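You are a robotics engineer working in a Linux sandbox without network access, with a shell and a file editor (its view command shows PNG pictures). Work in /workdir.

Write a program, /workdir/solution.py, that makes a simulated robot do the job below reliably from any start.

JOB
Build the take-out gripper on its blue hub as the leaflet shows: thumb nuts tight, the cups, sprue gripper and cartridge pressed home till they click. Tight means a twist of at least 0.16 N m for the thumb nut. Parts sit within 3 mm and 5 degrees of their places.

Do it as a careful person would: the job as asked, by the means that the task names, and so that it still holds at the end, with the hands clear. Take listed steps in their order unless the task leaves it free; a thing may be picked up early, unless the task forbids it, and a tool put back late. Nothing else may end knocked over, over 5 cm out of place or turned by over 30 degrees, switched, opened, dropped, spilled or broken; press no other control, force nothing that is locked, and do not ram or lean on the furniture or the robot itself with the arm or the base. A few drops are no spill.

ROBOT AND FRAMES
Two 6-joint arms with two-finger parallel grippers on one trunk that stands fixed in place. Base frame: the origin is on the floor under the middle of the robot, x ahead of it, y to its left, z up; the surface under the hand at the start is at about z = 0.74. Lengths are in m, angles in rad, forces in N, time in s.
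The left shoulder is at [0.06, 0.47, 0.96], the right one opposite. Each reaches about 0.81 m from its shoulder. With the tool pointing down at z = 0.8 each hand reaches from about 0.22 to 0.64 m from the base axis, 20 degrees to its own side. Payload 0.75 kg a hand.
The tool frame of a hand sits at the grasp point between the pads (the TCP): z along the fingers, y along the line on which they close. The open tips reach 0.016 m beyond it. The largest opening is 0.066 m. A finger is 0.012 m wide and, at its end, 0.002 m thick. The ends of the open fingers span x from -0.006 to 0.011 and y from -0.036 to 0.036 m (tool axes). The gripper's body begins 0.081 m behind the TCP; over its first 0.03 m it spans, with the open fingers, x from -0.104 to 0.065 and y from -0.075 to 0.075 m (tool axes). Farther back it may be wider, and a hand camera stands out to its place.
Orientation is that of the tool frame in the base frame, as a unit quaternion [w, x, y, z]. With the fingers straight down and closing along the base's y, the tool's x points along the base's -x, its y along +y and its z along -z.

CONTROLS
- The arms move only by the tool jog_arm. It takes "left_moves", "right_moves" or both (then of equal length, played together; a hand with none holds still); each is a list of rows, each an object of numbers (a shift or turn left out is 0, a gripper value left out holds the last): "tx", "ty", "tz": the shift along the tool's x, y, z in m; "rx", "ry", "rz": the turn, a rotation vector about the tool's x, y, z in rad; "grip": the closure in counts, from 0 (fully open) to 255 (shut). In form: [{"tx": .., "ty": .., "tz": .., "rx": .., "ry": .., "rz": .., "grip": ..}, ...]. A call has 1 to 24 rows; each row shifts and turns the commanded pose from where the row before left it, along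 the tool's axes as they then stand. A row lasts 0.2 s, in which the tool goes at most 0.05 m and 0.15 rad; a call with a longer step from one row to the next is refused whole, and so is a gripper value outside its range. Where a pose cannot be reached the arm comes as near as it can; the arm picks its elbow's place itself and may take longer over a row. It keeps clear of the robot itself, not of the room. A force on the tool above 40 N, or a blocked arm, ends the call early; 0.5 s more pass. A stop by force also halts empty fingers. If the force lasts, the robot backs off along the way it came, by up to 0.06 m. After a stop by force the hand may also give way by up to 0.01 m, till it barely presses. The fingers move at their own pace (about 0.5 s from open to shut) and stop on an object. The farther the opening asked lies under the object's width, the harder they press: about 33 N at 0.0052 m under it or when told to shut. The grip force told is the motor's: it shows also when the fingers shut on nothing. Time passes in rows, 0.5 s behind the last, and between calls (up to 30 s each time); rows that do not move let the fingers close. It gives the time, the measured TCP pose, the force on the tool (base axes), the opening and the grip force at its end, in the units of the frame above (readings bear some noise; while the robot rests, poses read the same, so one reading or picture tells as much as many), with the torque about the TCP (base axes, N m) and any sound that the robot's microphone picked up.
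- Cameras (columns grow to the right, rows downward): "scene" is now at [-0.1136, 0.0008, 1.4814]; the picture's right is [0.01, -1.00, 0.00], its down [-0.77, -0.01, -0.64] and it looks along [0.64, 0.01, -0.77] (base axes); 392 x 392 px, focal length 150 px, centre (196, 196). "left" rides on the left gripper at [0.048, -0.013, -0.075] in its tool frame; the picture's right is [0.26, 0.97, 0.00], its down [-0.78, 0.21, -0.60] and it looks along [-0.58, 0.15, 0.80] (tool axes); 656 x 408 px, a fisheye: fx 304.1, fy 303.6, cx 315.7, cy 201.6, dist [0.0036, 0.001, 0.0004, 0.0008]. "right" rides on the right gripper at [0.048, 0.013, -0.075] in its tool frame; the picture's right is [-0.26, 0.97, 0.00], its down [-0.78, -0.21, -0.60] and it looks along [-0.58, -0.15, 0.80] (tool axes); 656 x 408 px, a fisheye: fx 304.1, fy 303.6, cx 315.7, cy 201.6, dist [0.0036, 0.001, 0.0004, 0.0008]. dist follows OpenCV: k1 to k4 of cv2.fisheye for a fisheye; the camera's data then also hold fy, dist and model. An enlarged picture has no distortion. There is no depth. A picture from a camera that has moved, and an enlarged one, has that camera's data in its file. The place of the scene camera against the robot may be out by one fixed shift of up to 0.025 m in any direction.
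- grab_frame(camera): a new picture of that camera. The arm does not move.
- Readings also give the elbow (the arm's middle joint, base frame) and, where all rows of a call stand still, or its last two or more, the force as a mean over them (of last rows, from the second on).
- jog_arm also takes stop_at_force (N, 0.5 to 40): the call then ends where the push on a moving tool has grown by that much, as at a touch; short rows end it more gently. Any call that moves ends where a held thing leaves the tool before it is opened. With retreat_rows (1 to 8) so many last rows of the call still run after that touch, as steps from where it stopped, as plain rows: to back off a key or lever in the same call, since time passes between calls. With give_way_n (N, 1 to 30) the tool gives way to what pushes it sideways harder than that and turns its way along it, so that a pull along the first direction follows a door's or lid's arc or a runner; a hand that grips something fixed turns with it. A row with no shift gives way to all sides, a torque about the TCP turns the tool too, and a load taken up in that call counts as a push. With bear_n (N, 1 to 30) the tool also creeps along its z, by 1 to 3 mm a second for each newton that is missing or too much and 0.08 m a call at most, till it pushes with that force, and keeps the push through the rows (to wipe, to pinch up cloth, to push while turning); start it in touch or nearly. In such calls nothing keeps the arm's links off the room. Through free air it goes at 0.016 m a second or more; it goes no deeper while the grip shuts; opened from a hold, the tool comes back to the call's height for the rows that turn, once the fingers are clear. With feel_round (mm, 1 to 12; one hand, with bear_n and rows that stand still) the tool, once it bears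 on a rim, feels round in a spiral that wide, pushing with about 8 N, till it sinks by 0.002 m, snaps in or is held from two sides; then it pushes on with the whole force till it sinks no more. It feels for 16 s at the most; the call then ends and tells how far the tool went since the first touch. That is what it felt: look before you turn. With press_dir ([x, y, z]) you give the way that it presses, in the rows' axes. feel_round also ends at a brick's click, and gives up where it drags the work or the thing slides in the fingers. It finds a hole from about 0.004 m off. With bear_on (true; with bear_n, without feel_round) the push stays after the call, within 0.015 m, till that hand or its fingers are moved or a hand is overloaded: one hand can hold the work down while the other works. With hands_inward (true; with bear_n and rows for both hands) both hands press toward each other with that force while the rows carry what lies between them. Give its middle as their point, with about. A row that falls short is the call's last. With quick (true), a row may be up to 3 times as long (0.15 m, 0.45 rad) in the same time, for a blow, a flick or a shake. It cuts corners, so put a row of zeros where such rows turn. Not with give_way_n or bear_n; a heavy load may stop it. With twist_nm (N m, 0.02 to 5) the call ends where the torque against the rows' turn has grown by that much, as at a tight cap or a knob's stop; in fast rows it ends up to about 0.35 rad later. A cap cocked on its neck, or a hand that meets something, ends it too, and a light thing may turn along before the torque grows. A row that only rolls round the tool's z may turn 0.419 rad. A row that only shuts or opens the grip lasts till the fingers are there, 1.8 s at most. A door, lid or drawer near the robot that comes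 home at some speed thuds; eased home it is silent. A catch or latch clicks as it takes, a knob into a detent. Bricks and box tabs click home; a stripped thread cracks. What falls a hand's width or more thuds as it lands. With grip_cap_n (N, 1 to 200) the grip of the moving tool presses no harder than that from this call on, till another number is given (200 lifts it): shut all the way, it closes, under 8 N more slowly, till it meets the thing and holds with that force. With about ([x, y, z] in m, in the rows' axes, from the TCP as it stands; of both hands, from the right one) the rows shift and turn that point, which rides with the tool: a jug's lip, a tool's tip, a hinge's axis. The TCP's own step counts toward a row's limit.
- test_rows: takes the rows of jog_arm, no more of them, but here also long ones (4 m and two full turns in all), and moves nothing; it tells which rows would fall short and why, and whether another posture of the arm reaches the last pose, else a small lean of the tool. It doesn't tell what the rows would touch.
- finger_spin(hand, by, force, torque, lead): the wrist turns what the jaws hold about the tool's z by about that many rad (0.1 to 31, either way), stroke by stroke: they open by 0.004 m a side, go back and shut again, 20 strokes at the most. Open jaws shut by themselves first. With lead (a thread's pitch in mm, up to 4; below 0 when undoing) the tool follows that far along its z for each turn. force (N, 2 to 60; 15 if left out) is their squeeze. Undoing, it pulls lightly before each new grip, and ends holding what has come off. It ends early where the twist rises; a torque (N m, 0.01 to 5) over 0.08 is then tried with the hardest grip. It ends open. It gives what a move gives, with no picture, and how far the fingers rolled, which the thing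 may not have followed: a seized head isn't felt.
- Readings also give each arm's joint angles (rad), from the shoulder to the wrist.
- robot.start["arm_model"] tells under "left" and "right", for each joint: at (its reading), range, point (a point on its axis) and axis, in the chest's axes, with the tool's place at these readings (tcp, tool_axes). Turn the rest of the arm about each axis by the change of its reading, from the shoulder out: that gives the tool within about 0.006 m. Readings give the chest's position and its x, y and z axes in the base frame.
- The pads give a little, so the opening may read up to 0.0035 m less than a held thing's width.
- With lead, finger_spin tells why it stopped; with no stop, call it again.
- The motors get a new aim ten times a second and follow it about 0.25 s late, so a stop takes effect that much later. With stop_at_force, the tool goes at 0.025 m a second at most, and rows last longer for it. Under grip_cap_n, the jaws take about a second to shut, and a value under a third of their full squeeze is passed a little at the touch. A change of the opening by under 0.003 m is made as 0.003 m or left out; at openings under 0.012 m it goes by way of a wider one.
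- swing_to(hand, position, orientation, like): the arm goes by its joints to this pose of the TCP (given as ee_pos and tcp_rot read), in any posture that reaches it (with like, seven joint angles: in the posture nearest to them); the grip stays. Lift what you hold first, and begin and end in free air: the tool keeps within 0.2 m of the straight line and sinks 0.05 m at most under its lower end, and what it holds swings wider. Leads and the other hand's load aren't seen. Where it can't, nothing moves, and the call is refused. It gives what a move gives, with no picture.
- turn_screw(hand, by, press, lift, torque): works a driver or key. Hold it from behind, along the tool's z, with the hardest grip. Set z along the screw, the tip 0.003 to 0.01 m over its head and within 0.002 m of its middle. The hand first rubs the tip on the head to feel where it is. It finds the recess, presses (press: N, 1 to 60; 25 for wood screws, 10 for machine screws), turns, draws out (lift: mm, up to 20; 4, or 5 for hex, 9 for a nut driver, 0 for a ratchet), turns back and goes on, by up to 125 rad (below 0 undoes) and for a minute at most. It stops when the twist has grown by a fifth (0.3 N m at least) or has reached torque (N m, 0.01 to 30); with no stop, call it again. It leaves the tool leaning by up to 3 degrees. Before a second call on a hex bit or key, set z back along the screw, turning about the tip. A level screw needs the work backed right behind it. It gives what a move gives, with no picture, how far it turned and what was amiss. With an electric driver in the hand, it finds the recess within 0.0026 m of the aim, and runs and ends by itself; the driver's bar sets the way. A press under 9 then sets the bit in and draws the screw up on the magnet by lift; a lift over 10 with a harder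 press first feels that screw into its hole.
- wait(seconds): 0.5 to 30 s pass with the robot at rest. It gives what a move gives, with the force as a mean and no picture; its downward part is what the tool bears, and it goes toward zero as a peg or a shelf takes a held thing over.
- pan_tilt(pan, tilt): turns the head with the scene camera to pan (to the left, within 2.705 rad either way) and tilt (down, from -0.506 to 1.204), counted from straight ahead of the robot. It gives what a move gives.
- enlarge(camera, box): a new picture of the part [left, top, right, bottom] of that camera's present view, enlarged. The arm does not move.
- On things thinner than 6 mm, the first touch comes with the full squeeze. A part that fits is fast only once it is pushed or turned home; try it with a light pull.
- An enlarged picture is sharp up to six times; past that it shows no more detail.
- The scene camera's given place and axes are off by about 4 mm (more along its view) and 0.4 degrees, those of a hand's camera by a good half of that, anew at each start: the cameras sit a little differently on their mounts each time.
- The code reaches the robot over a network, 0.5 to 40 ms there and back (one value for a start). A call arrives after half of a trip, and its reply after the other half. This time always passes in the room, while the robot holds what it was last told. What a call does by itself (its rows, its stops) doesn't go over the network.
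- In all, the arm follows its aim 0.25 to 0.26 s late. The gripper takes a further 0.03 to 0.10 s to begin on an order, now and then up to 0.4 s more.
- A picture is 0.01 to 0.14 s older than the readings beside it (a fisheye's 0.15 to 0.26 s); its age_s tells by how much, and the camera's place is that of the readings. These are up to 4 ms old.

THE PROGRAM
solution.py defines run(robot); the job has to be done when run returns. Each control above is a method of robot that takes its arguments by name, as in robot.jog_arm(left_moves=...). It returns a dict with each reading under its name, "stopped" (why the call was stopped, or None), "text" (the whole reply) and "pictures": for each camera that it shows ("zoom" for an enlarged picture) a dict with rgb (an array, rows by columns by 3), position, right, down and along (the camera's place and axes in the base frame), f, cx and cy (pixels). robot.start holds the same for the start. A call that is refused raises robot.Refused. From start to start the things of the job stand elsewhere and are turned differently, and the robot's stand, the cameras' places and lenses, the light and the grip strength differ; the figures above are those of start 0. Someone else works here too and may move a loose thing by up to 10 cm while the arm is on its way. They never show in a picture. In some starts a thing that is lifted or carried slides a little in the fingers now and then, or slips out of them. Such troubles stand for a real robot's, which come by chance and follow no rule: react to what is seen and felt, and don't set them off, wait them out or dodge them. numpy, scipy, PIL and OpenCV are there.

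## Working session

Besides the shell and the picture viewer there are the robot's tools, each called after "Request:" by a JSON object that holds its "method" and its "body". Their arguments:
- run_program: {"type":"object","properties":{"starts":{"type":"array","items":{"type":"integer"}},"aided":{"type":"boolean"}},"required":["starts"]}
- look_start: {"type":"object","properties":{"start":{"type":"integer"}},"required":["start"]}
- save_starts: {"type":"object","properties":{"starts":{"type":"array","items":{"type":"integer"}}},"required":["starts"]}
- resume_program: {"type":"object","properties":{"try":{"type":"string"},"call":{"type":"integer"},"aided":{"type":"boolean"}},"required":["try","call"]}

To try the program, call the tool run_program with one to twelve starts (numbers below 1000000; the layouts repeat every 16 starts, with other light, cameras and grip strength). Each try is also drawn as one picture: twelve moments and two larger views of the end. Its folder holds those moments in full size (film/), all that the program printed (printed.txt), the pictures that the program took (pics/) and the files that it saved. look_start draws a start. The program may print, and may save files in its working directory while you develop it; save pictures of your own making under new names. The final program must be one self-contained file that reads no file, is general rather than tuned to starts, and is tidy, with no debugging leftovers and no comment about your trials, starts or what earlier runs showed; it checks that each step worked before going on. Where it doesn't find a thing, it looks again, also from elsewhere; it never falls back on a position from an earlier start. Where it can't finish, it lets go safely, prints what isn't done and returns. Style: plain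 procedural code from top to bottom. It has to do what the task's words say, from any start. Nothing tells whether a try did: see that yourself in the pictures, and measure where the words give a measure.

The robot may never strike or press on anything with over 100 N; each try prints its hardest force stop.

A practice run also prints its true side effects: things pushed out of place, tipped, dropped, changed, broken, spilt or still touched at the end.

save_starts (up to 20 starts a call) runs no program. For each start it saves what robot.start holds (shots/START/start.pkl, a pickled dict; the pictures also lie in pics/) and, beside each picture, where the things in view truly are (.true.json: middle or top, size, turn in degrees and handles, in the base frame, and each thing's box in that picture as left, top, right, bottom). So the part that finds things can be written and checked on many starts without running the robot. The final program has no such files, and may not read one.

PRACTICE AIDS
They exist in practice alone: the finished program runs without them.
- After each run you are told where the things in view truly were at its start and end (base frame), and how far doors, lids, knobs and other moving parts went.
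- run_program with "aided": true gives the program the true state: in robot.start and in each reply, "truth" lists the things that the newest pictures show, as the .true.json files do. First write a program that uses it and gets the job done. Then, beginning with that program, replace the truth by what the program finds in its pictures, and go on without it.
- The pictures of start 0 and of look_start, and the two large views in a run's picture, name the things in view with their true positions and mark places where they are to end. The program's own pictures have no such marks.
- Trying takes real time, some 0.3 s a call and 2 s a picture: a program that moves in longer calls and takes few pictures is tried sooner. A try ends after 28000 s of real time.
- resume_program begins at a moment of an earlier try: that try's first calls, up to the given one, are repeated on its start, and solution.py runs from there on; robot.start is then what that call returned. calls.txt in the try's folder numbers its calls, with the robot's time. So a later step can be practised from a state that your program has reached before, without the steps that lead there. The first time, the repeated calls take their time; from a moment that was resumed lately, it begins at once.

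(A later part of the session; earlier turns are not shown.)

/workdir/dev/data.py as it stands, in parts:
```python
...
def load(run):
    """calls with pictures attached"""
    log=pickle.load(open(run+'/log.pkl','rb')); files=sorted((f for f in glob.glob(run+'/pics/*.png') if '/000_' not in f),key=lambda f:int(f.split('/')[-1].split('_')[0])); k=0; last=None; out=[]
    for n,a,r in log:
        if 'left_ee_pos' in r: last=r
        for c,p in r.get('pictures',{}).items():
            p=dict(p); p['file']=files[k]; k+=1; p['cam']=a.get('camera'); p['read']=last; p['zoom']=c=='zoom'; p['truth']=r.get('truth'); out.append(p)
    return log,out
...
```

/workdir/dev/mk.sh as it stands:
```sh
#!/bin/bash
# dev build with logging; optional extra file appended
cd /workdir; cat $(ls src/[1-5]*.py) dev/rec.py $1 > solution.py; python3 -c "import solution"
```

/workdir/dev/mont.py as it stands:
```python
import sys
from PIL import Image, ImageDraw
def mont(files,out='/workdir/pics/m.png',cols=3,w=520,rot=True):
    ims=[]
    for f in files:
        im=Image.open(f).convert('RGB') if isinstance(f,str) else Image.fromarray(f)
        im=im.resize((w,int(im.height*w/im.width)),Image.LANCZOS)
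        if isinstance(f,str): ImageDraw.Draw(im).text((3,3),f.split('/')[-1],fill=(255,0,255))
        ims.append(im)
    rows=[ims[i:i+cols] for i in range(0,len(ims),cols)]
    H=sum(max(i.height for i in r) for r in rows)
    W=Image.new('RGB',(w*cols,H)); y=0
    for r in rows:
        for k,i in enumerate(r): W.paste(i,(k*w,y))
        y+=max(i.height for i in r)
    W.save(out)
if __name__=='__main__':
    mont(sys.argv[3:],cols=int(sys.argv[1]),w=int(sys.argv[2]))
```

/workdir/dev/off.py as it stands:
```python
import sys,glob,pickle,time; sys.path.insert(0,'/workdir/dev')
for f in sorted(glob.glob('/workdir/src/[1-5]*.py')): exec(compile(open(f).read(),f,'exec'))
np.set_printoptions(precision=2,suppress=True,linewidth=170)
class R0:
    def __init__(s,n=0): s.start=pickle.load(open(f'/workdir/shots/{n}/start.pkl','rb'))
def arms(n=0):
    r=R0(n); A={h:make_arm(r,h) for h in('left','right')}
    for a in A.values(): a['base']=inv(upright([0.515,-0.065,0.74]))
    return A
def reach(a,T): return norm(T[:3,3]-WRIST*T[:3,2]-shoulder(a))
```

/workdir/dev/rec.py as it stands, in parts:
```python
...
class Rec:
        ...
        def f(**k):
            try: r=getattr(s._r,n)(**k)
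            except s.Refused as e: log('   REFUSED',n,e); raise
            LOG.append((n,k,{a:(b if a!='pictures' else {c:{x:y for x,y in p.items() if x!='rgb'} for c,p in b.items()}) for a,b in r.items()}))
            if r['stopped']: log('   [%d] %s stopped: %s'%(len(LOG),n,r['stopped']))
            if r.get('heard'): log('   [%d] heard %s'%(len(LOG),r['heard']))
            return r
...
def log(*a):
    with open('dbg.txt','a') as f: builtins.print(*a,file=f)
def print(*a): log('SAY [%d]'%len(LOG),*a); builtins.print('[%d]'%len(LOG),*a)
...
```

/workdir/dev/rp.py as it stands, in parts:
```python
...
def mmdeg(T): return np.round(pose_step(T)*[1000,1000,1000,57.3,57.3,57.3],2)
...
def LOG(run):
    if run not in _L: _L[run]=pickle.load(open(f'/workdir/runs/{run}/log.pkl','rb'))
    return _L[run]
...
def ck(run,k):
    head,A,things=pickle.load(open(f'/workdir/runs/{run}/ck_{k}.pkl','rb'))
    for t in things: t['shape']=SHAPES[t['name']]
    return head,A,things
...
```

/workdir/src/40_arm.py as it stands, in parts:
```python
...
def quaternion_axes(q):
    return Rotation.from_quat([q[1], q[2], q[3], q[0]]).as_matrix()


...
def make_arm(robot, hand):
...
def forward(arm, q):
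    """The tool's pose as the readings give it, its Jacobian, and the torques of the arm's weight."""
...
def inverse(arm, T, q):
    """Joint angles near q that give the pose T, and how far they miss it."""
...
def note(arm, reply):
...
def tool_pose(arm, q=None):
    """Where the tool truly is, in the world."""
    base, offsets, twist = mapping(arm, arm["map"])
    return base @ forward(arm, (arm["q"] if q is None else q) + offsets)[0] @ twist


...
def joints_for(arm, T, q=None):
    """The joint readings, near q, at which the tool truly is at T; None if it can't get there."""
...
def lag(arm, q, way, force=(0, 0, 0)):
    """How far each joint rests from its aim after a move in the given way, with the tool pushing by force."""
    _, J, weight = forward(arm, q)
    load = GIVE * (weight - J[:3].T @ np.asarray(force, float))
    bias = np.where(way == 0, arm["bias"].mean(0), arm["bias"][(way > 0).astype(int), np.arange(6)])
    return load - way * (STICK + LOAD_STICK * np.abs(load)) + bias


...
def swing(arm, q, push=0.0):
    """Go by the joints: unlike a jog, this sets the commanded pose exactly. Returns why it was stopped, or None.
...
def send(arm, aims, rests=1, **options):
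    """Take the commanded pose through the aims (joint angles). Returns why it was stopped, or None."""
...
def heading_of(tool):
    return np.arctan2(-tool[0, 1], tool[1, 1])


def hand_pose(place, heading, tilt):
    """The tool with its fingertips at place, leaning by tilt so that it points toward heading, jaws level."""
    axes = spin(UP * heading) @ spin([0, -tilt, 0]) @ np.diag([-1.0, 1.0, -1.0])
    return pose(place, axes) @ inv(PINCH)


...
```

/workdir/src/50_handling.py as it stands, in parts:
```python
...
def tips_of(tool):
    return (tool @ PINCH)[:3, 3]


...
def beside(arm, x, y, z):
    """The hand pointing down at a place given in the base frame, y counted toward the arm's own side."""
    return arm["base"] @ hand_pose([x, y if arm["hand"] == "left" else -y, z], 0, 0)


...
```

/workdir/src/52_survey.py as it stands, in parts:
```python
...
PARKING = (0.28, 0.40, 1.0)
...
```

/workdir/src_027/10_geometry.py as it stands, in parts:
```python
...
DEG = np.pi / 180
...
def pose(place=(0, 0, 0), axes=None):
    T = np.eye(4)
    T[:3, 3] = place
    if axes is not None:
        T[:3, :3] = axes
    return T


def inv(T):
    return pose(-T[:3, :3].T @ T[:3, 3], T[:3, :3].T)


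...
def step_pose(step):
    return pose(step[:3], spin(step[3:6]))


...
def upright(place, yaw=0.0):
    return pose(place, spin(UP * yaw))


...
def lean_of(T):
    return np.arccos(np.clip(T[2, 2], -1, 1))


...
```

```bash
cd /workdir && cat > dev/x3.py <<'E'

def _run(robot):
    A={h:make_arm(robot,h) for h in('left','right')}; a=A['right']
    for b in A.values(): b['base']=inv(upright([0.515,-0.065,0.74])); swing(b,joints_for(b,beside(b,*PARKING),b['q']))
    q0=joints_for(a,hand_pose([0,0,0.16],20*DEG,15*DEG)); q0[1]+=(q0[2]-0.48)*0.5; q0[4]+=(q0[2]-0.48)*0.5; q0[2]=0.48
    aimq=q0-lag(a,q0,np.zeros(6)); E=np.eye(6)
    def sw(q,like):
        P=forward(a,q)[0]; x,y,z,w=Rotation.from_matrix(P[:3,:3]).as_quat().tolist()
        kw={} if like is None else {'like':np.insert(like,2,0.0).tolist()}
        r=robot.swing_to(hand='right',position=P[:3,3].tolist(),orientation=[w,x,y,z],**kw); note(a,r); a['aim']=P.copy(); return r
    def series(name,f,n):
        R=[]
        for k in range(n): f(k); R.append((a['q']-aimq)*1000)
        R=np.array(R); log(name.ljust(8),'\n'.join('   j%d %s'%(j,np.round(R[:,j]).astype(int).tolist()) for j in (0,1,2,4)))
    log(sw(aimq,aimq)['text'][:600])
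    tg=lambda k,j,d: aimq+E[j]*d*(1 if k%2 else -1)
    series('exact',lambda k: sw(tg(k,4,0.012),tg(k,4,0.012)),24)
    series('like q',lambda k: sw(tg(k,4,0.012),q0),24)
    series('none',lambda k: sw(tg(k,4,0.012),None),12)
    series('jog',lambda k: send(a,[tg(k,4,0.012)],rests=0),24)
    series('j0',lambda k: sw(tg(k,0,0.008),tg(k,0,0.008)),16)
    series('j1',lambda k: sw(tg(k,1,0.03),tg(k,1,0.03)),16)
    far=aimq+np.array([0.1,-0.3,0.3,0.1,-0.1,0.2])
    series('far',lambda k: (sw(far,far),sw(aimq,aimq)),12)
    series('tiny',lambda k: sw(aimq+E[4]*k*0.001,aimq+E[4]*k*0.001),24)
E
dev/mk.sh dev/x3.py
```

```text
(no output)
```

Request:
{"method": "run_program", "body": {"starts": [14,33], "aided": true}}

```text
start 14: the program ran to its end; ended at 139 s after 167 calls; force stops 0; side effects: none; picture: runs/030_start14/film.png
truly, at the start (base frame, m): cup rail middle [0.498, 0.121, 0.771], turned -90.0 degrees; cup rail middle [0.587, 0.087, 0.771], turned -95.0 degrees; thumb nut middle [0.559, 0.195, 0.747], turned -65.0 degrees; suction cup middle [0.515, -0.299, 0.763], turned -73.0 degrees; suction cup middle [0.534, -0.36, 0.763], turned -73.0 degrees; thumb nut middle [0.342, -0.007, 0.747], turned -112.0 degrees; suction cup middle [0.577, -0.28, 0.763], turned -73.0 degrees; suction cup middle [0.595, -0.341, 0.763], turned -73.0 degrees; sprue gripper middle [0.432, -0.208, 0.78], turned -101.0 degrees; vacuum cartridge middle [0.419, -0.275, 0.771], turned -101.0 degrees; parts block middle [0.425, -0.241, 0.749], turned -101.0 degrees; peg board middle [0.555, -0.32, 0.748], turned -73.0 degrees; gripper leaflet middle [0.757, 0.052, 0.873], turned -93.0 degrees
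truly, at the end (base frame, m): cup rail middle [0.498, 0.121, 0.771], turned -90.0 degrees; cup rail middle [0.587, 0.087, 0.771], turned -95.0 degrees; thumb nut middle [0.559, 0.195, 0.747], turned -65.0 degrees; suction cup middle [0.515, -0.299, 0.763], turned -73.0 degrees; suction cup middle [0.534, -0.36, 0.763], turned -73.0 degrees; thumb nut middle [0.342, -0.007, 0.747], turned -112.0 degrees; suction cup middle [0.577, -0.28, 0.763], turned -73.0 degrees; suction cup middle [0.595, -0.341, 0.763], turned -73.0 degrees; sprue gripper middle [0.432, -0.208, 0.78], turned -101.0 degrees; vacuum cartridge middle [0.419, -0.275, 0.771], turned -101.0 degrees; parts block middle [0.425, -0.241, 0.749], turned -101.0 degrees; gripper leaflet middle [0.757, 0.052, 0.873], turned -93.0 degrees; peg board middle [0.555, -0.32, 0.748], turned -73.0 degrees; filter middle [0.485, 0.565, 0.771], turned -90.0 degrees; scrap tray middle [0.525, 0.44, 0.755], turned -90.0 degrees; filter block middle [0.485, 0.565, 0.749], turned -90.0 degrees

start 33: the program ran to its end; ended at 137 s after 167 calls; force stops 0; side effects: none; picture: runs/030_start33/film.png
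truly, at the start (base frame, m): cup rail middle [0.408, 0.115, 0.771], turned -93.0 degrees; cup rail middle [0.574, 0.17, 0.771], turned -60.0 degrees; thumb nut middle [0.459, 0.183, 0.747], turned -91.0 degrees; suction cup middle [0.498, -0.185, 0.763], turned -86.0 degrees; suction cup middle [0.503, -0.249, 0.763], turned -86.0 degrees; thumb nut middle [0.486, 0.082, 0.747], turned -71.0 degrees; suction cup middle [0.562, -0.18, 0.763], turned -86.0 degrees; suction cup middle [0.567, -0.244, 0.763], turned -86.0 degrees; sprue gripper middle [0.345, -0.186, 0.78], turned -72.0 degrees; vacuum cartridge middle [0.365, -0.251, 0.771], turned -72.0 degrees; parts block middle [0.355, -0.219, 0.749], turned -72.0 degrees; peg board middle [0.532, -0.215, 0.748], turned -86.0 degrees
truly, at the end (base frame, m): cup rail middle [0.408, 0.115, 0.771], turned -93.0 degrees; cup rail middle [0.574, 0.17, 0.771], turned -60.0 degrees; thumb nut middle [0.459, 0.183, 0.747], turned -91.0 degrees; suction cup middle [0.498, -0.185, 0.763], turned -86.0 degrees; suction cup middle [0.503, -0.249, 0.763], turned -86.0 degrees; thumb nut middle [0.486, 0.082, 0.747], turned -71.0 degrees; suction cup middle [0.562, -0.18, 0.763], turned -86.0 degrees; suction cup middle [0.567, -0.244, 0.763], turned -86.0 degrees; sprue gripper middle [0.345, -0.186, 0.78], turned -72.0 degrees; vacuum cartridge middle [0.365, -0.251, 0.771], turned -72.0 degrees; peg board middle [0.532, -0.215, 0.748], turned -86.0 degrees; gripper leaflet middle [0.772, -0.017, 0.873], turned -90.0 degrees; parts block middle [0.355, -0.219, 0.749], turned -72.0 degrees; filter middle [0.485, 0.565, 0.771], turned -90.0 degrees; scrap tray middle [0.525, 0.44, 0.755], turned -90.0 degrees; filter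 block middle [0.485, 0.565, 0.749], turned -90.0 degrees
```

```bash
cd /workdir && cat runs/030_*/dbg.txt | cut -c1-300
```

```text
clock: 6.1
left_ee_pos: [0.2834, 0.4003, 1.0136]
left_tcp_rot: [-0.002, 0.001, 1.0, 0.002]
left_force: [1.8, -1.6, 0.9]
left_ft_torque: [-0.02, 0.03, 0.06]
left_gripper_width: 0.0659
left_finger_force: 0.0
left_joint angles: [0.304, -0.4, 0.0, 2.124, -0.002, 1.421, 0.302]
left_elbow: [0.001, 0.4881, 1.26]
right_ee_pos: [0.5289, -0.0542, 0.9262]
right_tcp_rot: [0.132, -0.165, 0.977, 0.025]
right_force: [-6.1, -5.3, -0.7]
right_ft_torque: [0.0, 0.03, -0.01]
right_gripper_width: 0.0659
right_finger_force: 0.1
right_joint angles: [0.759, 0.958, 0.0, 0.496, -0.106, 1.442, 0.424]
right_elbow: [0.262
exact       j0 [-3, -3, -3, -3, -2, -3, -3, -2, -3, -2, -2, -2, -2, -2, -2, -2, -1, -2, -2, -1, -2, -1, -1, -1]
   j1 [27, 26, 25, 27, 26, 25, 25, 26, 24, 26, 26, 28, 27, 29, 28, 27, 29, 28, 24, 27, 24, 28, 25, 33]
   j2 [-5, 13, 2, 7, 9, 18, 0, 8, 1, 6, 1, 11, -6, 16, 5, 6, 20, 15, 6, 8, -7, 12, -8, 12]
   j4 [-1, 9, -6, 10, -9, 7, -2, 14, 0, 12, -7, 8, 0, 2, -13, 7, -18, 1, 2, 11, 6, 7, 7, 8]
like q      j0 [-1, -2, -1, -1, -1, -1, -1, -1, -1, -1, -1, -1, -1, -1, -1, -1, -1, -1, 0, -1, -1, -1, -1, -1]
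   j1 [32, 33, 33, 30, 33, 32, 33, 32, 33, 31, 30, 28, 33, 35, 31, 35, 32, 35, 34, 33, 33, 30, 31, 29]
   j2 [14, 13, -2, 0, -1, 13, 10, 4, 3, 19, 12, -1, -23, -1, -13, 1, -8, 15, 11, 3, -3, 13, 9, 22]
   j4 [-11, 8, -5, 22, -6, 10, -14, 11, -6, 6, -3, 22, 13, 15, 8, 12, 8, 5, -13, 11, -2, 12, -10, 5]
none        j0 [-1, -1, -1, 0, -1, -1, -1, -1, -1, -1, 0, 0]
   j1 [28, 28, 27, 29, 27, 28, 27, 28, 26, 28, 28, 30]
   j2 [7, 9, -4, 9, 2, 5, -1, 8, -4, 6, -13, 7]
   j4 [-2, 13, 2, 8, 1, 9, -3, 13, 3, 10, 6, 8]
jog         j0 [-1, -1, 0, -1, -1, 0, 0, -1, -1, 0, -1, -1, 0, -1, 0, 0, 0, 0, 0, 0, 0, 0, 0, 0]
   j1 [30, 30, 29, 30, 27, 26, 28, 28, 28, 29, 27, 27, 27, 29, 29, 27, 26, 25, 26, 29, 25, 30, 27, 28]
   j2 [17, 13, 5, 17, 18, 3, 2, 9, 16, 14, -7, 21, 17, 23, 28, 12, -2, 6, -12, 11, -1, 6, -1, 3]
   j4 [-15, 8, -7, 8, -10, 21, -4, 10, -9, 7, 0, 8, -15, 1, -23, 8, -2, 19, 7, 8, 3, 11, 1, 18]
j0          j0 [-3, 2, -2, 2, -4, 3, -2, 2, -2, 2, -3, 4, -5, 5, -3, 2]
   j1 [28, 29, 30, 30, 26, 26, 27, 26, 29, 28, 24, 27, 23, 26, 25, 27]
   j2 [-7, -1, 20, 20, 2, -2, -3, -7, 15, 31, 6, 9, -2, 15, 6, 9]
   j4 [11, 6, -9, -6, 8, 14, 11, 14, -6, -14, 8, 1, 14, -3, -1, -2]
j1          j0 [3, 2, 2, 2, 2, 2, 2, 2, 2, 2, 2, 2, 2, 2, 2, 2]
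   j1 [10, 37, 19, 44, 25, 56, 16, 41, 11, 44, 8, 49, 10, 41, 15, 41]
   j2 [5, 8, 3, 8, -12, -14, 6, 13, 2, -1, 12, -11, 7, 6, 12, 5]
   j4 [-1, -2, 9, 3, 17, 20, 7, 1, 3, 8, -3, 11, 0, 2, 0, 3]
far         j0 [-3, -3, -3, -4, -3, -3, -3, -3, -1, -2, -3, -3]
   j1 [5, 1, 4, 1, 3, 2, 10, 1, 5, 18, 19, 9]
   j2 [28, 39, 32, 40, 33, 34, 20, 36, 29, 6, 3, 21]
   j4 [-6, -13, -7, -14, -8, -9, -2, -11, -6, 8, 11, -1]
tiny        j0 [-3, -3, -3, -3, -3, -3, -3, -3, -2, -2, -2, -2, -2, -2, -2, -2, -2, -2, -2, -1, -1, -1, -1, -1]
   j1 [12, 12, 14, 15, 18, 18, 19, 20, 21, 21, 21, 21, 18, 18, 18, 20, 19, 21, 21, 21, 21, 19, 19, 19]
   j2 [15, 15, 13, 26, 4, 4, 2, 2, 16, 17, 17, 17, 4, 4, 4, 0, 2, 12, 12, 13, 13, 14, 13, 13]
   j4 [0, 0, -2, -10, 13, 13, 9, 10, 1, 1, 1, 1, 22, 22, 22, 20, 19, 13, 14, 13, 13, 24, 23, 23]
END 167 real 88 cpu 1
clock: 5.8
left_ee_pos: [0.2831, 0.3996, 1.0136]
left_tcp_rot: [-0.001, 0.001, 1.0, -0.001]
left_force: [1.6, -1.5, 0.7]
left_ft_torque: [0.03, 0.01, 0.03]
left_gripper_width: 0.066
left_finger_force: 0.1
left_joint angles: [0.304, -0.401, 0.0, 2.126, 0.002, 1.419, 0.302]
left_elbow: [0.001, 0.4891, 1.259]
right_ee_pos: [0.529, -0.0536, 0.9254]
right_tcp_rot: [0.131, -0.166, 0.977, 0.024]
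right_force: [-5.7, -5.8, -1.1]
right_ft_torque: [0.07, -0.02, 0.11]
right_gripper_width: 0.066
right_finger_force: 0.0
right_joint angles: [0.759, 0.969, 0.0, 0.478, -0.106, 1.45, 0.422]
right_elbow: [0.2641
exact       j0 [-2, -2, -2, -2, -2, -2, -2, -2, -2, -2, -2, -1, -1, -2, -1, -1, -1, -1, -1, -1, -1, -1, -1, -1]
   j1 [17, 17, 18, 18, 17, 18, 23, 21, 22, 22, 21, 23, 23, 21, 23, 24, 22, 22, 22, 22, 22, 21, 23, 22]
   j2 [6, 11, 3, 16, 12, 14, -4, 19, 12, 19, 17, -5, 5, 20, -6, 1, 14, 20, 10, 7, 5, 10, -1, 14]
   j4 [-10, 8, -1, 2, -7, 8, -2, 3, -14, 4, -10, 26, -6, 1, 4, 20, -11, 9, -7, 15, -4, 9, 1, 10]
like q      j0 [-1, -1, -1, -1, -1, -1, -1, -1, -1, -1, -1, -1, -1, -1, -1, -1, -1, -1, 0, -1, -1, -1, -1, -1]
   j1 [22, 22, 23, 22, 23, 22, 23, 23, 23, 23, 24, 23, 24, 24, 24, 23, 24, 23, 23, 23, 23, 23, 23, 23]
   j2 [-4, 19, -2, 11, -4, 8, -1, 8, -4, 22, 1, 10, -6, 1, 1, 10, 6, 13, 15, -4, -2, 14, 6, 17]
   j4 [1, 6, 1, 8, 7, 10, 1, 9, 4, 2, 4, 9, 5, 20, -4, 10, -1, 13, -12, 23, 5, 8, -1, 0]
none        j0 [-1, -1, -1, -1, -1, -1, -1, -1, -1, -1, -1, -1]
   j1 [23, 22, 23, 23, 23, 23, 24, 23, 24, 24, 24, 24]
   j2 [15, 17, 8, 17, 12, 12, 8, 19, 0, 0, 0, 10]
   j4 [-14, 7, -5, 11, -7, 11, -1, 6, 5, 22, -4, 11]
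jog         j0 [-1, -1, -1, -1, -1, -1, 0, -1, -1, 0, -1, -1, -1, -1, -1, 0, 0, -1, 0, -1, 0, -1, -1, 0]
   j1 [25, 25, 31, 31, 35, 34, 34, 34, 35, 34, 34, 34, 34, 34, 35, 35, 35, 35, 36, 35, 33, 31, 30, 32]
   j2 [-11, 8, -11, -1, -15, 12, 12, 6, -23, 1, -16, -5, -1, 6, -21, -9, -23, -13, -18, -7, 5, 26, 12, -14]
   j4 [6, 9, 1, 15, 3, 8, -2, 16, 6, 13, 5, 15, -9, 10, 12, 21, 16, 25, 9, 24, -5, -3, -8, 25]
j0          j0 [-2, 1, -3, 3, -3, 2, -5, 5, -5, 3, -2, 2, -2, 3, -4, 4]
   j1 [31, 31, 31, 31, 31, 31, 31, 29, 30, 29, 28, 30, 29, 29, 30, 28]
   j2 [-1, 7, 2, 2, -9, 6, 5, 15, 10, 10, 33, -20, 10, 8, 6, 10]
   j4 [7, 1, 8, 14, 14, 2, 4, -4, -1, 5, -17, 22, -1, 6, 2, -1]
j1          j0 [4, 4, 3, 3, 3, 3, 2, 3, 2, 2, 2, 2, 2, 2, 2, 2]
   j1 [23, 48, 9, 41, 14, 39, 23, 31, 14, 35, 16, 39, 3, 42, 15, 38]
   j2 [-11, 3, 6, 17, 5, 14, -6, 20, 12, 19, 1, 12, 23, 9, 8, 9]
   j4 [16, 9, 1, 0, 4, -4, 16, -10, 3, -6, 8, -2, -9, 7, 6, 1]
far         j0 [-4, -2, -1, -3, -4, -3, -3, -1, -4, -2, -2, -3]
   j1 [14, 5, 6, 0, 16, -6, 5, 9, 2, 2, 17, 10]
   j2 [12, 29, 30, 40, 7, 51, 29, 22, 36, 38, 5, 20]
   j4 [6, -6, -6, -11, 8, -20, -8, 0, -7, -11, 11, 0]
tiny        j0 [-2, -2, -2, -2, -2, -2, -2, -2, -2, -2, -2, -2, -2, -2, -2, -2, -2, -1, -2, -1, -1, -1, -1, -1]
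   j1 [12, 11, 12, 11, 12, 12, 11, 12, 12, 12, 12, 13, 13, 12, 13, 13, 13, 13, 13, 13, 13, 13, 14, 14]
   j2 [16, 15, 15, 16, 16, 15, 25, 22, 24, 22, 22, 21, 21, 22, 21, 21, 21, 21, 20, 20, 20, 20, 19, 19]
   j4 [2, 2, 2, 1, 1, 1, -6, 0, -1, 8, 7, 8, 8, 3, 11, 11, 11, 8, 16, 16, 16, 13, 21, 22]
END 167 real 85 cpu 1
```

```bash
cd /workdir; python3 - <<'E'
exec(open('/workdir/dev/rp.py').read())
np.set_printoptions(precision=3)
run='029_start11'; head,A,things=ck(run,1); a=A['left']; L=LOG(run)
for c in range(194,207):
    n,kw,r=L[c-1]
    if 'left_ee_pos' in r:
        note(a,r); T=tool_pose(a); print(c,n,len(kw.get('left_moves',[])),a['q'],tips_of(T),'h%.0f t%.0f'%(heading_of(T)/DEG,180-lean_of(T)/DEG),a['force'],a['width'],r['left_elbow'])
print(L[198][2]['text'][:300])
note(a,L[196][2]); aim=pose(L[195][1]['position'],quaternion_axes(L[195][1]['orientation'])); q=a['q']
for row in L[198][1]['left_moves']:
    aim=aim@step_pose(np.array([row.get(x,0) for x in('tx','ty','tz','rx','ry','rz')])); q=inverse(a,aim,q)[0]; T=tool_pose(a,q); print(q,tips_of(T),'h%.0f'%(heading_of(T)/DEG))
for t in things: print(t['name'],mmdeg(t['pose']))
E
ls runs/029_start11/film runs/029_start11/pics | head -40; ls runs/029_start11/d02[0-4]*
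```

```text
194 jog_arm 3 [ 0.759  1.103  0.738 -0.532  0.805  0.817] [0.098 0.128 0.047] h-10 t36 [ 4.41 -3.42  1.33] 0.0133 [0.274, 0.267, 1.042]
195 jog_arm 4 [ 0.759  1.065  0.739 -0.517  0.828  0.796] [0.099 0.127 0.069] h-10 t36 [ 6.  -5.3 -2.6] 0.0133 [0.2711, 0.27, 1.0531]
196 swing_to 0 [ 0.759  1.066  0.737 -0.52   0.831  0.795] [0.099 0.128 0.069] h-10 t37 [-0.4  0.4  0. ] 0.0133 [0.2708, 0.2689, 1.0529]
197 wait 0 [ 0.759  1.07   0.735 -0.516  0.836  0.795] [0.098 0.128 0.066] h-10 t36 [-3.92  3.66 -0.33] 0.0133 [0.2719, 0.269, 1.0521]
199 jog_arm 24 [ 0.772  1.044  0.629 -0.452  1.081  0.679] [0.08  0.136 0.102] h-10 t30 [-5.5  4.5 -0.3] 0.0136 [0.2671, 0.2679, 1.06]
200 swing_to 0 [ 0.772  1.043  0.628 -0.45   1.084  0.68 ] [0.08  0.135 0.102] h-10 t30 [-0.1 -0.6 -1.5] 0.0136 [0.2671, 0.2679, 1.06]
201 jog_arm 12 [ 0.743  1.061  0.754 -0.531  0.812  0.822] [0.106 0.137 0.068] h-8 t37 [1.3 1.  3.5] 0.0155 [0.274, 0.2729, 1.054]
202 swing_to 0 [ 0.744  1.065  0.749 -0.531  0.815  0.822] [0.106 0.136 0.067] h-8 t37 [-5.3  7.9  3.2] 0.0155 [0.2742, 0.2731, 1.0532]
203 wait 0 [ 0.744  1.065  0.75  -0.539  0.807  0.822] [0.108 0.136 0.068] h-9 t37 [0.35 2.34 2.52] 0.0155 [0.2742, 0.2731, 1.0532]
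205 jog_arm 6 [ 0.762  1.106  0.757 -0.542  0.792  0.831] [0.095 0.129 0.039] h-10 t36 [ 1.  -0.9 -0.8] 0.0 [0.2731, 0.2659, 1.0409]
206 swing_to 0 [ 0.762  1.106  0.756 -0.537  0.796  0.826] [0.095 0.129 0.038] h-10 t36 [-1.2  1.1 -0.6] 0.0 [0.2731, 0.2659, 1.0409]
clock: 233.4
left_ee_pos: [0.59, 0.0611, 0.8616]
left_tcp_rot: [0.283, 0.11, 0.952, 0.036]
left_force: [-5.5, 4.5, -0.3]
left_ft_torque: [0.01, -0.06, -0.02]
left_gripper_width: 0.0136
left_finger_force: 33.0
left_joint angles: [0.773, 1.044, 0.0, 0.63, -0.452, 1.082, 0.679]
left_elbow: [0.2671, 0.2
[ 0.759  1.004  0.708 -0.503  0.863  0.772] [0.106 0.122 0.12 ] h-10
[ 0.759  0.985  0.695 -0.491  0.892  0.755] [0.105 0.122 0.135] h-10
[ 0.759  0.968  0.677 -0.48   0.924  0.737] [0.104 0.123 0.15 ] h-10
[ 0.759  0.955  0.652 -0.469  0.959  0.719] [0.104 0.123 0.165] h-10
[ 0.759  0.951  0.64  -0.465  0.973  0.711] [0.104 0.124 0.171] h-10
[ 0.772  0.917  0.64  -0.46   1.006  0.7  ] [0.095 0.119 0.191] h-11
[ 0.779  0.889  0.628 -0.454  1.045  0.686] [0.089 0.119 0.21 ] h-11
[ 0.786  0.867  0.606 -0.448  1.087  0.671] [0.084 0.119 0.23 ] h-11
[ 0.807  0.805  0.724 -0.469  1.049  0.707] [0.068 0.117 0.229] h-11
[ 0.828  0.753  0.822 -0.489  1.009  0.739] [0.054 0.114 0.228] h-12
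[ 0.85   0.709  0.906 -0.509  0.976  0.769] [0.039 0.11  0.227] h-13
[ 0.872  0.67   0.981 -0.527  0.948  0.798] [0.025 0.107 0.226] h-13
[ 0.894  0.634  1.048 -0.545  0.923  0.825] [0.011 0.104 0.225] h-14
[ 0.906  0.63   1.107 -0.57   0.876  0.863] [0.004 0.102 0.21 ] h-15
[ 0.917  0.629  1.161 -0.596  0.831  0.902] [-0.003  0.1    0.195] h-15
[ 0.94   0.601  1.214 -0.614  0.813  0.93 ] [-0.018  0.097  0.194] h-16
[ 0.964  0.574  1.264 -0.632  0.797  0.956] [-0.032  0.093  0.193] h-17
[ 0.988  0.549  1.309 -0.648  0.782  0.98 ] [-0.047  0.09   0.192] h-18
[ 1.012  0.526  1.351 -0.663  0.769  1.004] [-0.061  0.087  0.192] h-19
[ 1.024  0.564  1.391 -0.694  0.731  1.047] [-0.069  0.086  0.159] h-19
[ 1.036  0.575  1.426 -0.728  0.695  1.094] [-0.076  0.085  0.144] h-20
[ 1.061  0.536  1.467 -0.755  0.674  1.132] [-0.089  0.08   0.155] h-21
[ 1.069  0.595  1.496 -0.806  0.63   1.197] [-0.095  0.08   0.116] h-21
[ 1.078  0.629  1.518 -0.863  0.59   1.268] [-0.1    0.079  0.094] h-22
hub [0. 0. 0. 0. 0. 0.]
leaflet [174.07  27.28  -0.     0.     0.    -4.73]
peg board [ -10.29 -160.81   -0.      0.      0.      5.61]
parts block [-172.55 -176.84   -0.      0.      0.      1.98]
cup rail [42.  0. 66.  0.  0.  0.]
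cup rail [100.56  83.23  -0.     0.     0.     0.64]
thumb nut [-177.1   142.26    0.      0.      0.     -0.  ]
thumb nut [-64.95 162.42  -0.     0.     0.    -0.  ]
suction cup [  18.71 -126.01   10.      0.      0.      0.  ]
suction cup [  24.78 -189.56   10.      0.      0.     -0.  ]
suction cup [ -45.13 -132.1    10.      0.      0.      0.  ]
suction cup [ -38.8  -195.62   10.      0.      0.      0.  ]
sprue gripper [-173.82 -142.73   18.      0.      0.      1.97]
vacuum cartridge [-171.68 -210.76   18.      0.      0.      0.  ]
runs/029_start11/film:
00_0s.png
01_37s.png
02_75s.png
03_130s.png
04_174s.png
05_237s.png
06_319s.png
07_422s.png
08_512s.png
09_612s.png
10_713s.png
11_799s.png

runs/029_start11/pics:
000_left.json
000_left.png
000_right.json
000_right.png
000_scene.json
000_scene.png
004_scene.json
004_scene.png
005_zoom.json
005_zoom.png
006_zoom.json
006_zoom.png
007_zoom.json
007_zoom.png
008_zoom.json
008_zoom.png
009_zoom.json
009_zoom.png
010_zoom.json
010_zoom.png
011_zoom.json
011_zoom.png
012_zoom.json
012_zoom.png
013_scene.json
runs/029_start11/d0204_grip.jpg
runs/029_start11/d0222_survey.jpg
runs/029_start11/d0226_survey.jpg
runs/029_start11/d0232_survey.jpg
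runs/029_start11/d0238_survey.jpg
runs/029_start11/d0244_survey.jpg
```

```bash
cd /workdir && grep -v "glide\|free 0" runs/029_start10/dbg.txt | awk '/CHECKPOINT 6/,/\[1237\]/' | sed 's/  */ /g' | cut -c1-170 | head -100; echo; grep -v "glide\|free 0" runs/029_start12/dbg.txt | grep -B12 -A6 "passed its limit" | sed 's/  */ /g' | cut -c1-170
```

```text
CHECKPOINT 6 1129 None real 1562 cpu 84
 lost suction cup 0.75 [-36.6 78.11 10. 0. 0. -0. ]
 found suction cup 0.75 [-36.61 78.13 10. 0. 0. -0. ]
 [1141] survey 14
plan suction cup [(np.float64(10.1), True), (np.float64(3.1), True)] right m7.1 c7.9 y0 t12 h10>50 start [ 0.03 -0.29] goal [-0.04 0.04 0.12]
 [1146] locate suction cup 0.97 [-0.48 -0.68 -1.18 0. 0. -0. ]
 [1150] locate suction cup 0.98 [-0.07 0.69 0.17 0. 0. -0. ]
closed 0.027 33.0 [ 0.61 -0.06 -0.4 ] [-2.6 -0.27 0.99]
lifted 0.0273 33.2 [0.1 0.2 1.3]
 [1157] grip suction cup 0.70 [ 0.79 -0.16 -0.14 0. -0. -0. ]
 [1162] grip suction cup 0.73 [-1.04 -0.17 -1.76 0. -0. -0. ]
 [1165] grip suction cup 0.73 [ 0.33 0.09 0.12 0. -0. -0. ]
 hover [0.75 0.61 6.5 ] [ 0.28 -0.52 -0.04]
 sunk [0.33 1.02 0.17] [ 0.3 -0.7 3. ]
 sunk [0.47 1.07 0.04] [-2.1 -2.3 5.5]
 tried suction cup [0. 0. 0.] landed [0.47 1.07 0.04] False
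 [1175] grip suction cup 0.69 [-0.35 0.55 0.03 0. -0. -0. ]
 hover [0.64 0.25 5.63] [ 0.03 -0.11 -0.32]
 sunk [-1. 0.35 0.13] [ 0. -0.2 1.1]
 sunk [-1.52 -0.28 -4.4 ] [ 0.3 -0.5 1.8]
 tried suction cup [ 0. -0.2 0. ] landed [-1.52 -0.28 -4.4 ] True
 press 8 [0.65 0.51 1.15] [3.54 4.03 7.63] 0.027
 press 12 [0.6 0.56 1.21] [3.06 3.85 9.66] 0.027
 press 16 [0.51 0.65 1.12] [ 2.36 3.16 11.13] 0.027
 press 20 [0.1 0.22 0.85] [ 3.98 4.19 13.82] 0.027
 [1193] heard snap
 press 24 [ 0.39 0.04 -0.17] [ 4.88 4.74 15.23] 0.027
 [1201] seat suction cup 0.95 [-0.72 -0.09 0.14 0. 0. -0. ]
CHECKPOINT 7 1201 None real 1643 cpu 90
 lost suction cup 0.75 [-36.49 78.08 10. 0. 0. 0. ]
 found suction cup 0.75 [-36.5 78.08 10. 0. 0. 0. ]
 [1213] survey 14
plan suction cup [(np.float64(2.7), True)] right m-0.3 c-2.1 y0 t18 h70>40 start [-0.04 0.08] goal [-0.04 -0.04 0.12]
 [1219] locate suction cup 0.00 [0. 0. 0. 0. 0. 0.]
SAY [1219] Trying again: the suction cup is not where it was.
 lost suction cup 0.75 [-36.56 78.16 10. 0. 0. 0. ]
 found suction cup 0.75 [-36.55 78.16 10. 0. 0. 0. ]
 [1231] survey 14
plan suction cup [(np.float64(2.6), True)] right m-0.4 c-2.4 y0 t15 h60>40 start [-0.04 0.08] goal [-0.04 -0.04 0.12]
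 [1237] locate suction cup 0.00 [0. 0. 0. 0. 0. 0.]

 stroke 0 [-43.79 -1.09 91.16] h 45.3 [-7.3 -5.2 -1. ] [0.15 0.11 0.07] 0.0222 33.3 3.99
 stroke 0 [-43.45 -1.15 97.93] h 45.1 [-1.9 -1.2 8.5] [-0.14 0.27 0.08] 0.0222 33.3 4.23
 stroke 0 [-43.45 -0.97 97.47] h 45.3 [-2.4 -2.3 4.5] [-0.13 0.25 0.04] 0.0222 33.2 4.48
 stroke 0 [-43.28 -0.81 98.27] h 45.3 [-5.2 -3.5 4.5] [-0.23 0.14 0.05] 0.0222 32.9 4.73
 stroke 0 [-42.9 -0.56 97.27] h 45.6 [-3.6 -2.7 0.6] [-0.21 -0.03 0.05] 0.0222 32.8 4.98
 stroke 0 [-43.78 -1.04 97.14] h 45.4 [-3.9 -3.7 5.2] [-0.01 0.27 0.07] 0.0222 32.9 5.23
 stroke 0 [-42.63 -0.34 98.16] h 45.4 [-5. -4.9 1.3] [0.03 0.21 0.09] 0.0222 33.2 5.48
 stroke 0 [-43.46 -0.77 96.08] h 45.5 [-3.5 -3.3 4. ] [-0.16 0.19 0.05] 0.0222 32.7 5.73
 [794] jog_arm stopped: stopped in row 3 (right hand): the torque grew by the amount asked; the commanded pose is now the measured one
 stroke 0 [-43. -0.49 97.19] h 121.7 [-0.4 -0.6 -1.6] [ 0.05 -0.16 0. ] 0.0222 32.5 5.98
 [800] jog_arm stopped: stopped in row 6 (right hand): the torque grew by the amount asked; the commanded pose is now the measured one
 stroke 1 [-41.28 -2.94 98.87] h 119.5 [ 0. -0.4 -0.5] [-0.02 0.06 0.05] 0.0222 33.1 6.01
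 [807] jog_arm stopped: stopped in row 5 (right hand): the force on the tool passed its limit at 40 N (the readings are from after the stop); the commanded pose is now th
 stroke 2 [-55.63 -12.96 99.66] h 52.6 [ 0.3 0.7 -0.1] [-0.02 0.02 0.02] 0.0 23.8 6.06
 [813] jog_arm stopped: stopped in row 3 (right hand): the torque grew by the amount asked; the commanded pose is now the measured one
 stroke 0 [-41.07 -2.32 97.27] h 131.7 [-1.5 -0.9 -1. ] [ 0.11 -0.12 -0.06] 0.0229 33.1 6.29
 [819] jog_arm stopped: stopped in row 8 (right hand): the torque grew by the amount asked; the commanded pose is now the measured one
 stroke 1 [-42.91 -0.32 95.86] h 115.0 [ 0.3 0.6 -1.4] [-0.06 0.11 0.05] 0.0224 32.5 6.31
 [825] jog_arm stopped: stopped in row 8 (right hand): the torque grew by the amount asked; the commanded pose is now the measured one
```

```bash
cd /workdir && grep -v "glide\|free 0" runs/029_start10/dbg.txt | awk '/CHECKPOINT 4/,/CHECKPOINT 5/' | sed 's/  */ /g' | cut -c1-150 | head -70; python3 - <<'E'
import pickle
L=pickle.load(open('/workdir/runs/029_start12/log.pkl','rb'))
for c in range(799,810):
    n,kw,r=L[c-1]; print(c,n,len(kw.get('right_moves',[])),r['right_ee_pos'],r['right_force'],r['right_ft_torque'],r['right_gripper_width'],r.get('heard'))
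print(L[806][2]['text'].split('head pan')[-1][:600])
E
```

```text
CHECKPOINT 4 774 None real 1170 cpu 67
 [786] survey 14
plan suction cup [(np.float64(8.2), True), (np.float64(8.3), True), (np.float64(8.5), True), (np.float64(8.3), True)] right m5.5 c7.1 y0 t27 h50>40 st
 [792] locate suction cup 0.95 [-0.94 -0.28 -1.63 0. 0. 0. ]
 [796] locate suction cup 0.93 [-0.12 0.37 0.08 0. 0. 0. ]
closed 0.0278 32.3 [ 1.43 -1.01 1.31] [ 2.66 0.59 -0.83]
lifted 0.0188 32.6 [ 1.2 -0.5 -2.5]
 hover [1.05 0.57 7.9 ] [ 0.23 -0.21 0.07]
 sunk [ 0.78 0.47 -0.37] [-1.2 -0.7 3.4]
 sunk [ 0.75 0.48 -0.37] [-5.4 -4.9 4.5]
 tried suction cup [0. 0. 0.] landed [ 0.75 0.48 -0.37] False
 hover [0.69 1.35 9.49] [0.92 0.27 0.02]
 sunk [-0.03 0.94 -0.16] [-0.4 -0.3 3.2]
 sunk [ 0.17 1.11 -0.33] [-1.3 -1.5 4.9]
 tried suction cup [-0.2 0. 0. ] landed [ 0.17 1.11 -0.33] False
 hover [1. 0.43 6.08] [ 0.4 0.18 -0.06]
 sunk [ 0.81 0.14 -0.39] [-0.5 0.7 3.3]
 sunk [ 0.94 0.32 -0.43] [-3.2 -4.1 5.2]
 tried suction cup [-0.2 -0.2 0. ] landed [ 0.94 0.32 -0.43] False
 hover [ 0.1 0.94 14.7 ] [0.68 0.33 0.06]
 sunk [-0.46 -0.82 -0.3 ] [-6.1 -5. 3.3]
 sunk [ 0.25 -0.01 -0.44] [1.4 0.8 7.8]
 tried suction cup [-0.2 -0.2 0. ] landed [ 0.25 -0.01 -0.44] False
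 hover [0.2 0.24 5.29] [ 0.23 -0.03 0.1 ]
 sunk [-1.73 0.24 -0.38] [-5.9 -6. 3.9]
 sunk [-1.31 0.62 -0.5 ] [-0.1 -1.3 5.7]
 tried suction cup [-0.4 -0.2 0. ] landed [-1.31 0.62 -0.5 ] False
 hover [-1.87 -1.39 0.71] [-0.2 0.32 0.18]
 sunk [-1.7 -1.33 -0.47] [-0.4 -0.6 3.7]
 sunk [-0.9 -0.65 -0.36] [0.9 0.1 8.4]
 tried suction cup [-0.4 -0.4 0. ] landed [-0.9 -0.65 -0.36] False
 hover [ 0.8 0.24 10.17] [ 0. -0.33 0.27]
 sunk [-0.91 -0.46 -0.68] [-4.6 -3.6 2.2]
 sunk [-0.03 0.02 -0.62] [-4.2 -4.9 3.2]
 tried suction cup [ 0. -0.4 0. ] landed [-0.03 0.02 -0.62] False
 hover [ 1.36 0.13 12.28] [ 0.35 -0.11 -0.13]
 sunk [ 0.42 -0.13 -0.82] [-3.2 -2.6 2.8]
 sunk [ 0.85 0.25 -0.95] [-1.4 -1.4 5.3]
 sunk [ 1.79 0.71 -0.74] [-1.5 -1.9 6.4]
 tried suction cup [ 0.2 -0.8 0. ] landed [ 1.79 0.71 -0.74] False
 hover [ 0.87 -0.35 5.84] [-0.07 -0.06 0.22]
 sunk [-0.28 -1.31 -0.95] [-3.1 -3.4 4. ]
 sunk [ 0.58 -0.45 -0.82] [-0.8 -0.9 4.5]
 tried suction cup [ 0.2 -0.8 0. ] landed [ 0.58 -0.45 -0.82] False
 hover [1.25 0.28 8.8 ] [ 0.68 -0.26 0.02]
 sunk [-0.14 -1.21 -0.84] [-5.5 -5.3 2.3]
 sunk [ 0.26 -0.86 -0.95] [0.6 0.1 7.8]
 sunk [ 0.34 -0.69 -0.97] [-6.2 -5.7 5.2]
 sunk [ 0.52 -0.51 -1.12] [-3.3 -3.8 8.5]
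 tried suction cup [-0.2 -0.8 0. ] landed [ 0.52 -0.51 -1.12] False
 hover [-0.15 0.35 6.71] [ 0.24 -0.3 -0.08]
 sunk [-1.19 -0.04 -0.92] [-0.9 -2.4 3.9]
 sunk [-0.76 0.33 -0.99] [0.1 1.2 7.7]
 sunk [-0.55 0.51 -0.89] [-6.8 -5.1 6.2]
 sunk [-0.41 0.74 -0.94] [-6. -6.3 8.7]
 tried suction cup [-0.8 0. 0. ] landed [-0.41 0.74 -0.94] False
 hover [ 0.69 -0.14 15.64] [ 0.25 -0.08 -0.07]
 sunk [-0.99 -0.05 -0.62] [-1.4 -1.3 2.8]
 sunk [-0.96 0.03 -0.61] [-3.3 -3.9 5.8]
 tried suction cup [-0.4 -1. 0. ] landed [-0.96 0.03 -0.61] False
 hover [ 1.44 -0.26 16.86] [ 0.54 -0.18 -0.15]
 sunk [-0.6 -2.04 -0.98] [-6.5 -5.9 3.6]
 sunk [ 0.3 -1.23 -1.14] [-2.3 -2. 4.7]
 sunk [ 0.45 -1.16 -1.12] [-6.1 -5.9 6.7]
 sunk [ 1.27 -0.32 -1.3 ] [-3.5 -4. 7.4]
 tried suction cup [-0.2 -1.4 0. ] landed [ 1.27 -0.32 -1.3 ] False
 hover [-0.88 -1.83 6.3 ] [-0.44 0.19 0.01]
 sunk [-0.91 -1.77 -0.99] [-2. -1.8 2.3]
 sunk [-0.89 -1.82 -1.03] [-5.7 -5.9 4.3]
 sunk [ 0.12 -1.04 -1.01] [-5.4 -4.3 6.5]
799 jog_arm 3 [0.4712, -0.064, 0.8552] [3.5, 1.0, 3.2] [0.02, 0.03, -0.07] 0.0227 None
800 jog_arm 24 [0.472, -0.065, 0.8548] [-4.6, -3.4, -0.6] [0.03, -0.07, -0.13] 0.0222 None
801 swing_to 0 [0.4721, -0.065, 0.8548] [0.0, -0.4, -0.5] [-0.02, 0.06, 0.05] 0.0222 None
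802 jog_arm 3 [0.4722, -0.065, 0.8549] [0.0, 0.3, -0.1] [0.0, 0.02, 0.01] 0.0293 None
803 jog_arm 3 [0.4686, -0.0629, 0.8518] [1.0, 1.0, -2.0] [0.02, -0.1, -0.03] 0.0293 None
804 swing_to 0 [0.4719, -0.0611, 0.8582] [-2.1, -2.0, -1.8] [0.08, 0.01, -0.02] 0.0293 None
805 jog_arm 3 [0.4705, -0.0634, 0.857] [2.2, 1.3, 0.2] [-0.21, 0.14, -0.12] 0.0227 None
806 jog_arm 24 [0.4687, -0.0728, 0.856] [-21.2, -22.2, 13.7] [-0.1, 0.31, 0.15] 0.0169 None
807 jog_arm 6 [0.4622, -0.0743, 0.8552] [-1.0, 0.3, 5.1] [-0.11, 0.12, -0.02] 0.0 None
808 swing_to 0 [0.462, -0.0744, 0.8553] [0.3, 0.7, -0.1] [-0.02, 0.02, 0.02] 0.0 None
809 jog_arm 3 [0.4621, -0.0743, 0.8554] [-0.5, -0.1, -0.6] [-0.07, 0.03, 0.01] 0.0299 None
, tilt: [0.002, 0.85]
stops so far: 1, the hardest at 40 N
stopped in row 5 (right hand): the force on the tool passed its limit at 40 N (the readings are from after the stop); the commanded pose is now the measured one
```

```bash
cd /workdir && python3 - <<'E'
import cv2,glob,numpy as np,sys
sys.path.insert(0,'dev')
fs=sorted(glob.glob('runs/029_start10/d09[5-9]*')+glob.glob('runs/029_start10/d10[0-4]*'))
print(fs)
fs=[f for f in fs if 'survey' not in f][:8]+['runs/029_start10/d1219_locate.jpg']
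ims=[cv2.resize(cv2.imread(f),(400,400)) for f in fs]
ims+= [np.zeros_like(ims[0])]*(10-len(ims))
cv2.imwrite('/tmp/a.png',np.vstack([np.hstack(ims[:5]),np.hstack(ims[5:])]))
E
```

```text
['runs/029_start10/d1033_survey.jpg', 'runs/029_start10/d1039_locate.jpg', 'runs/029_start10/d1043_locate.jpg']
```

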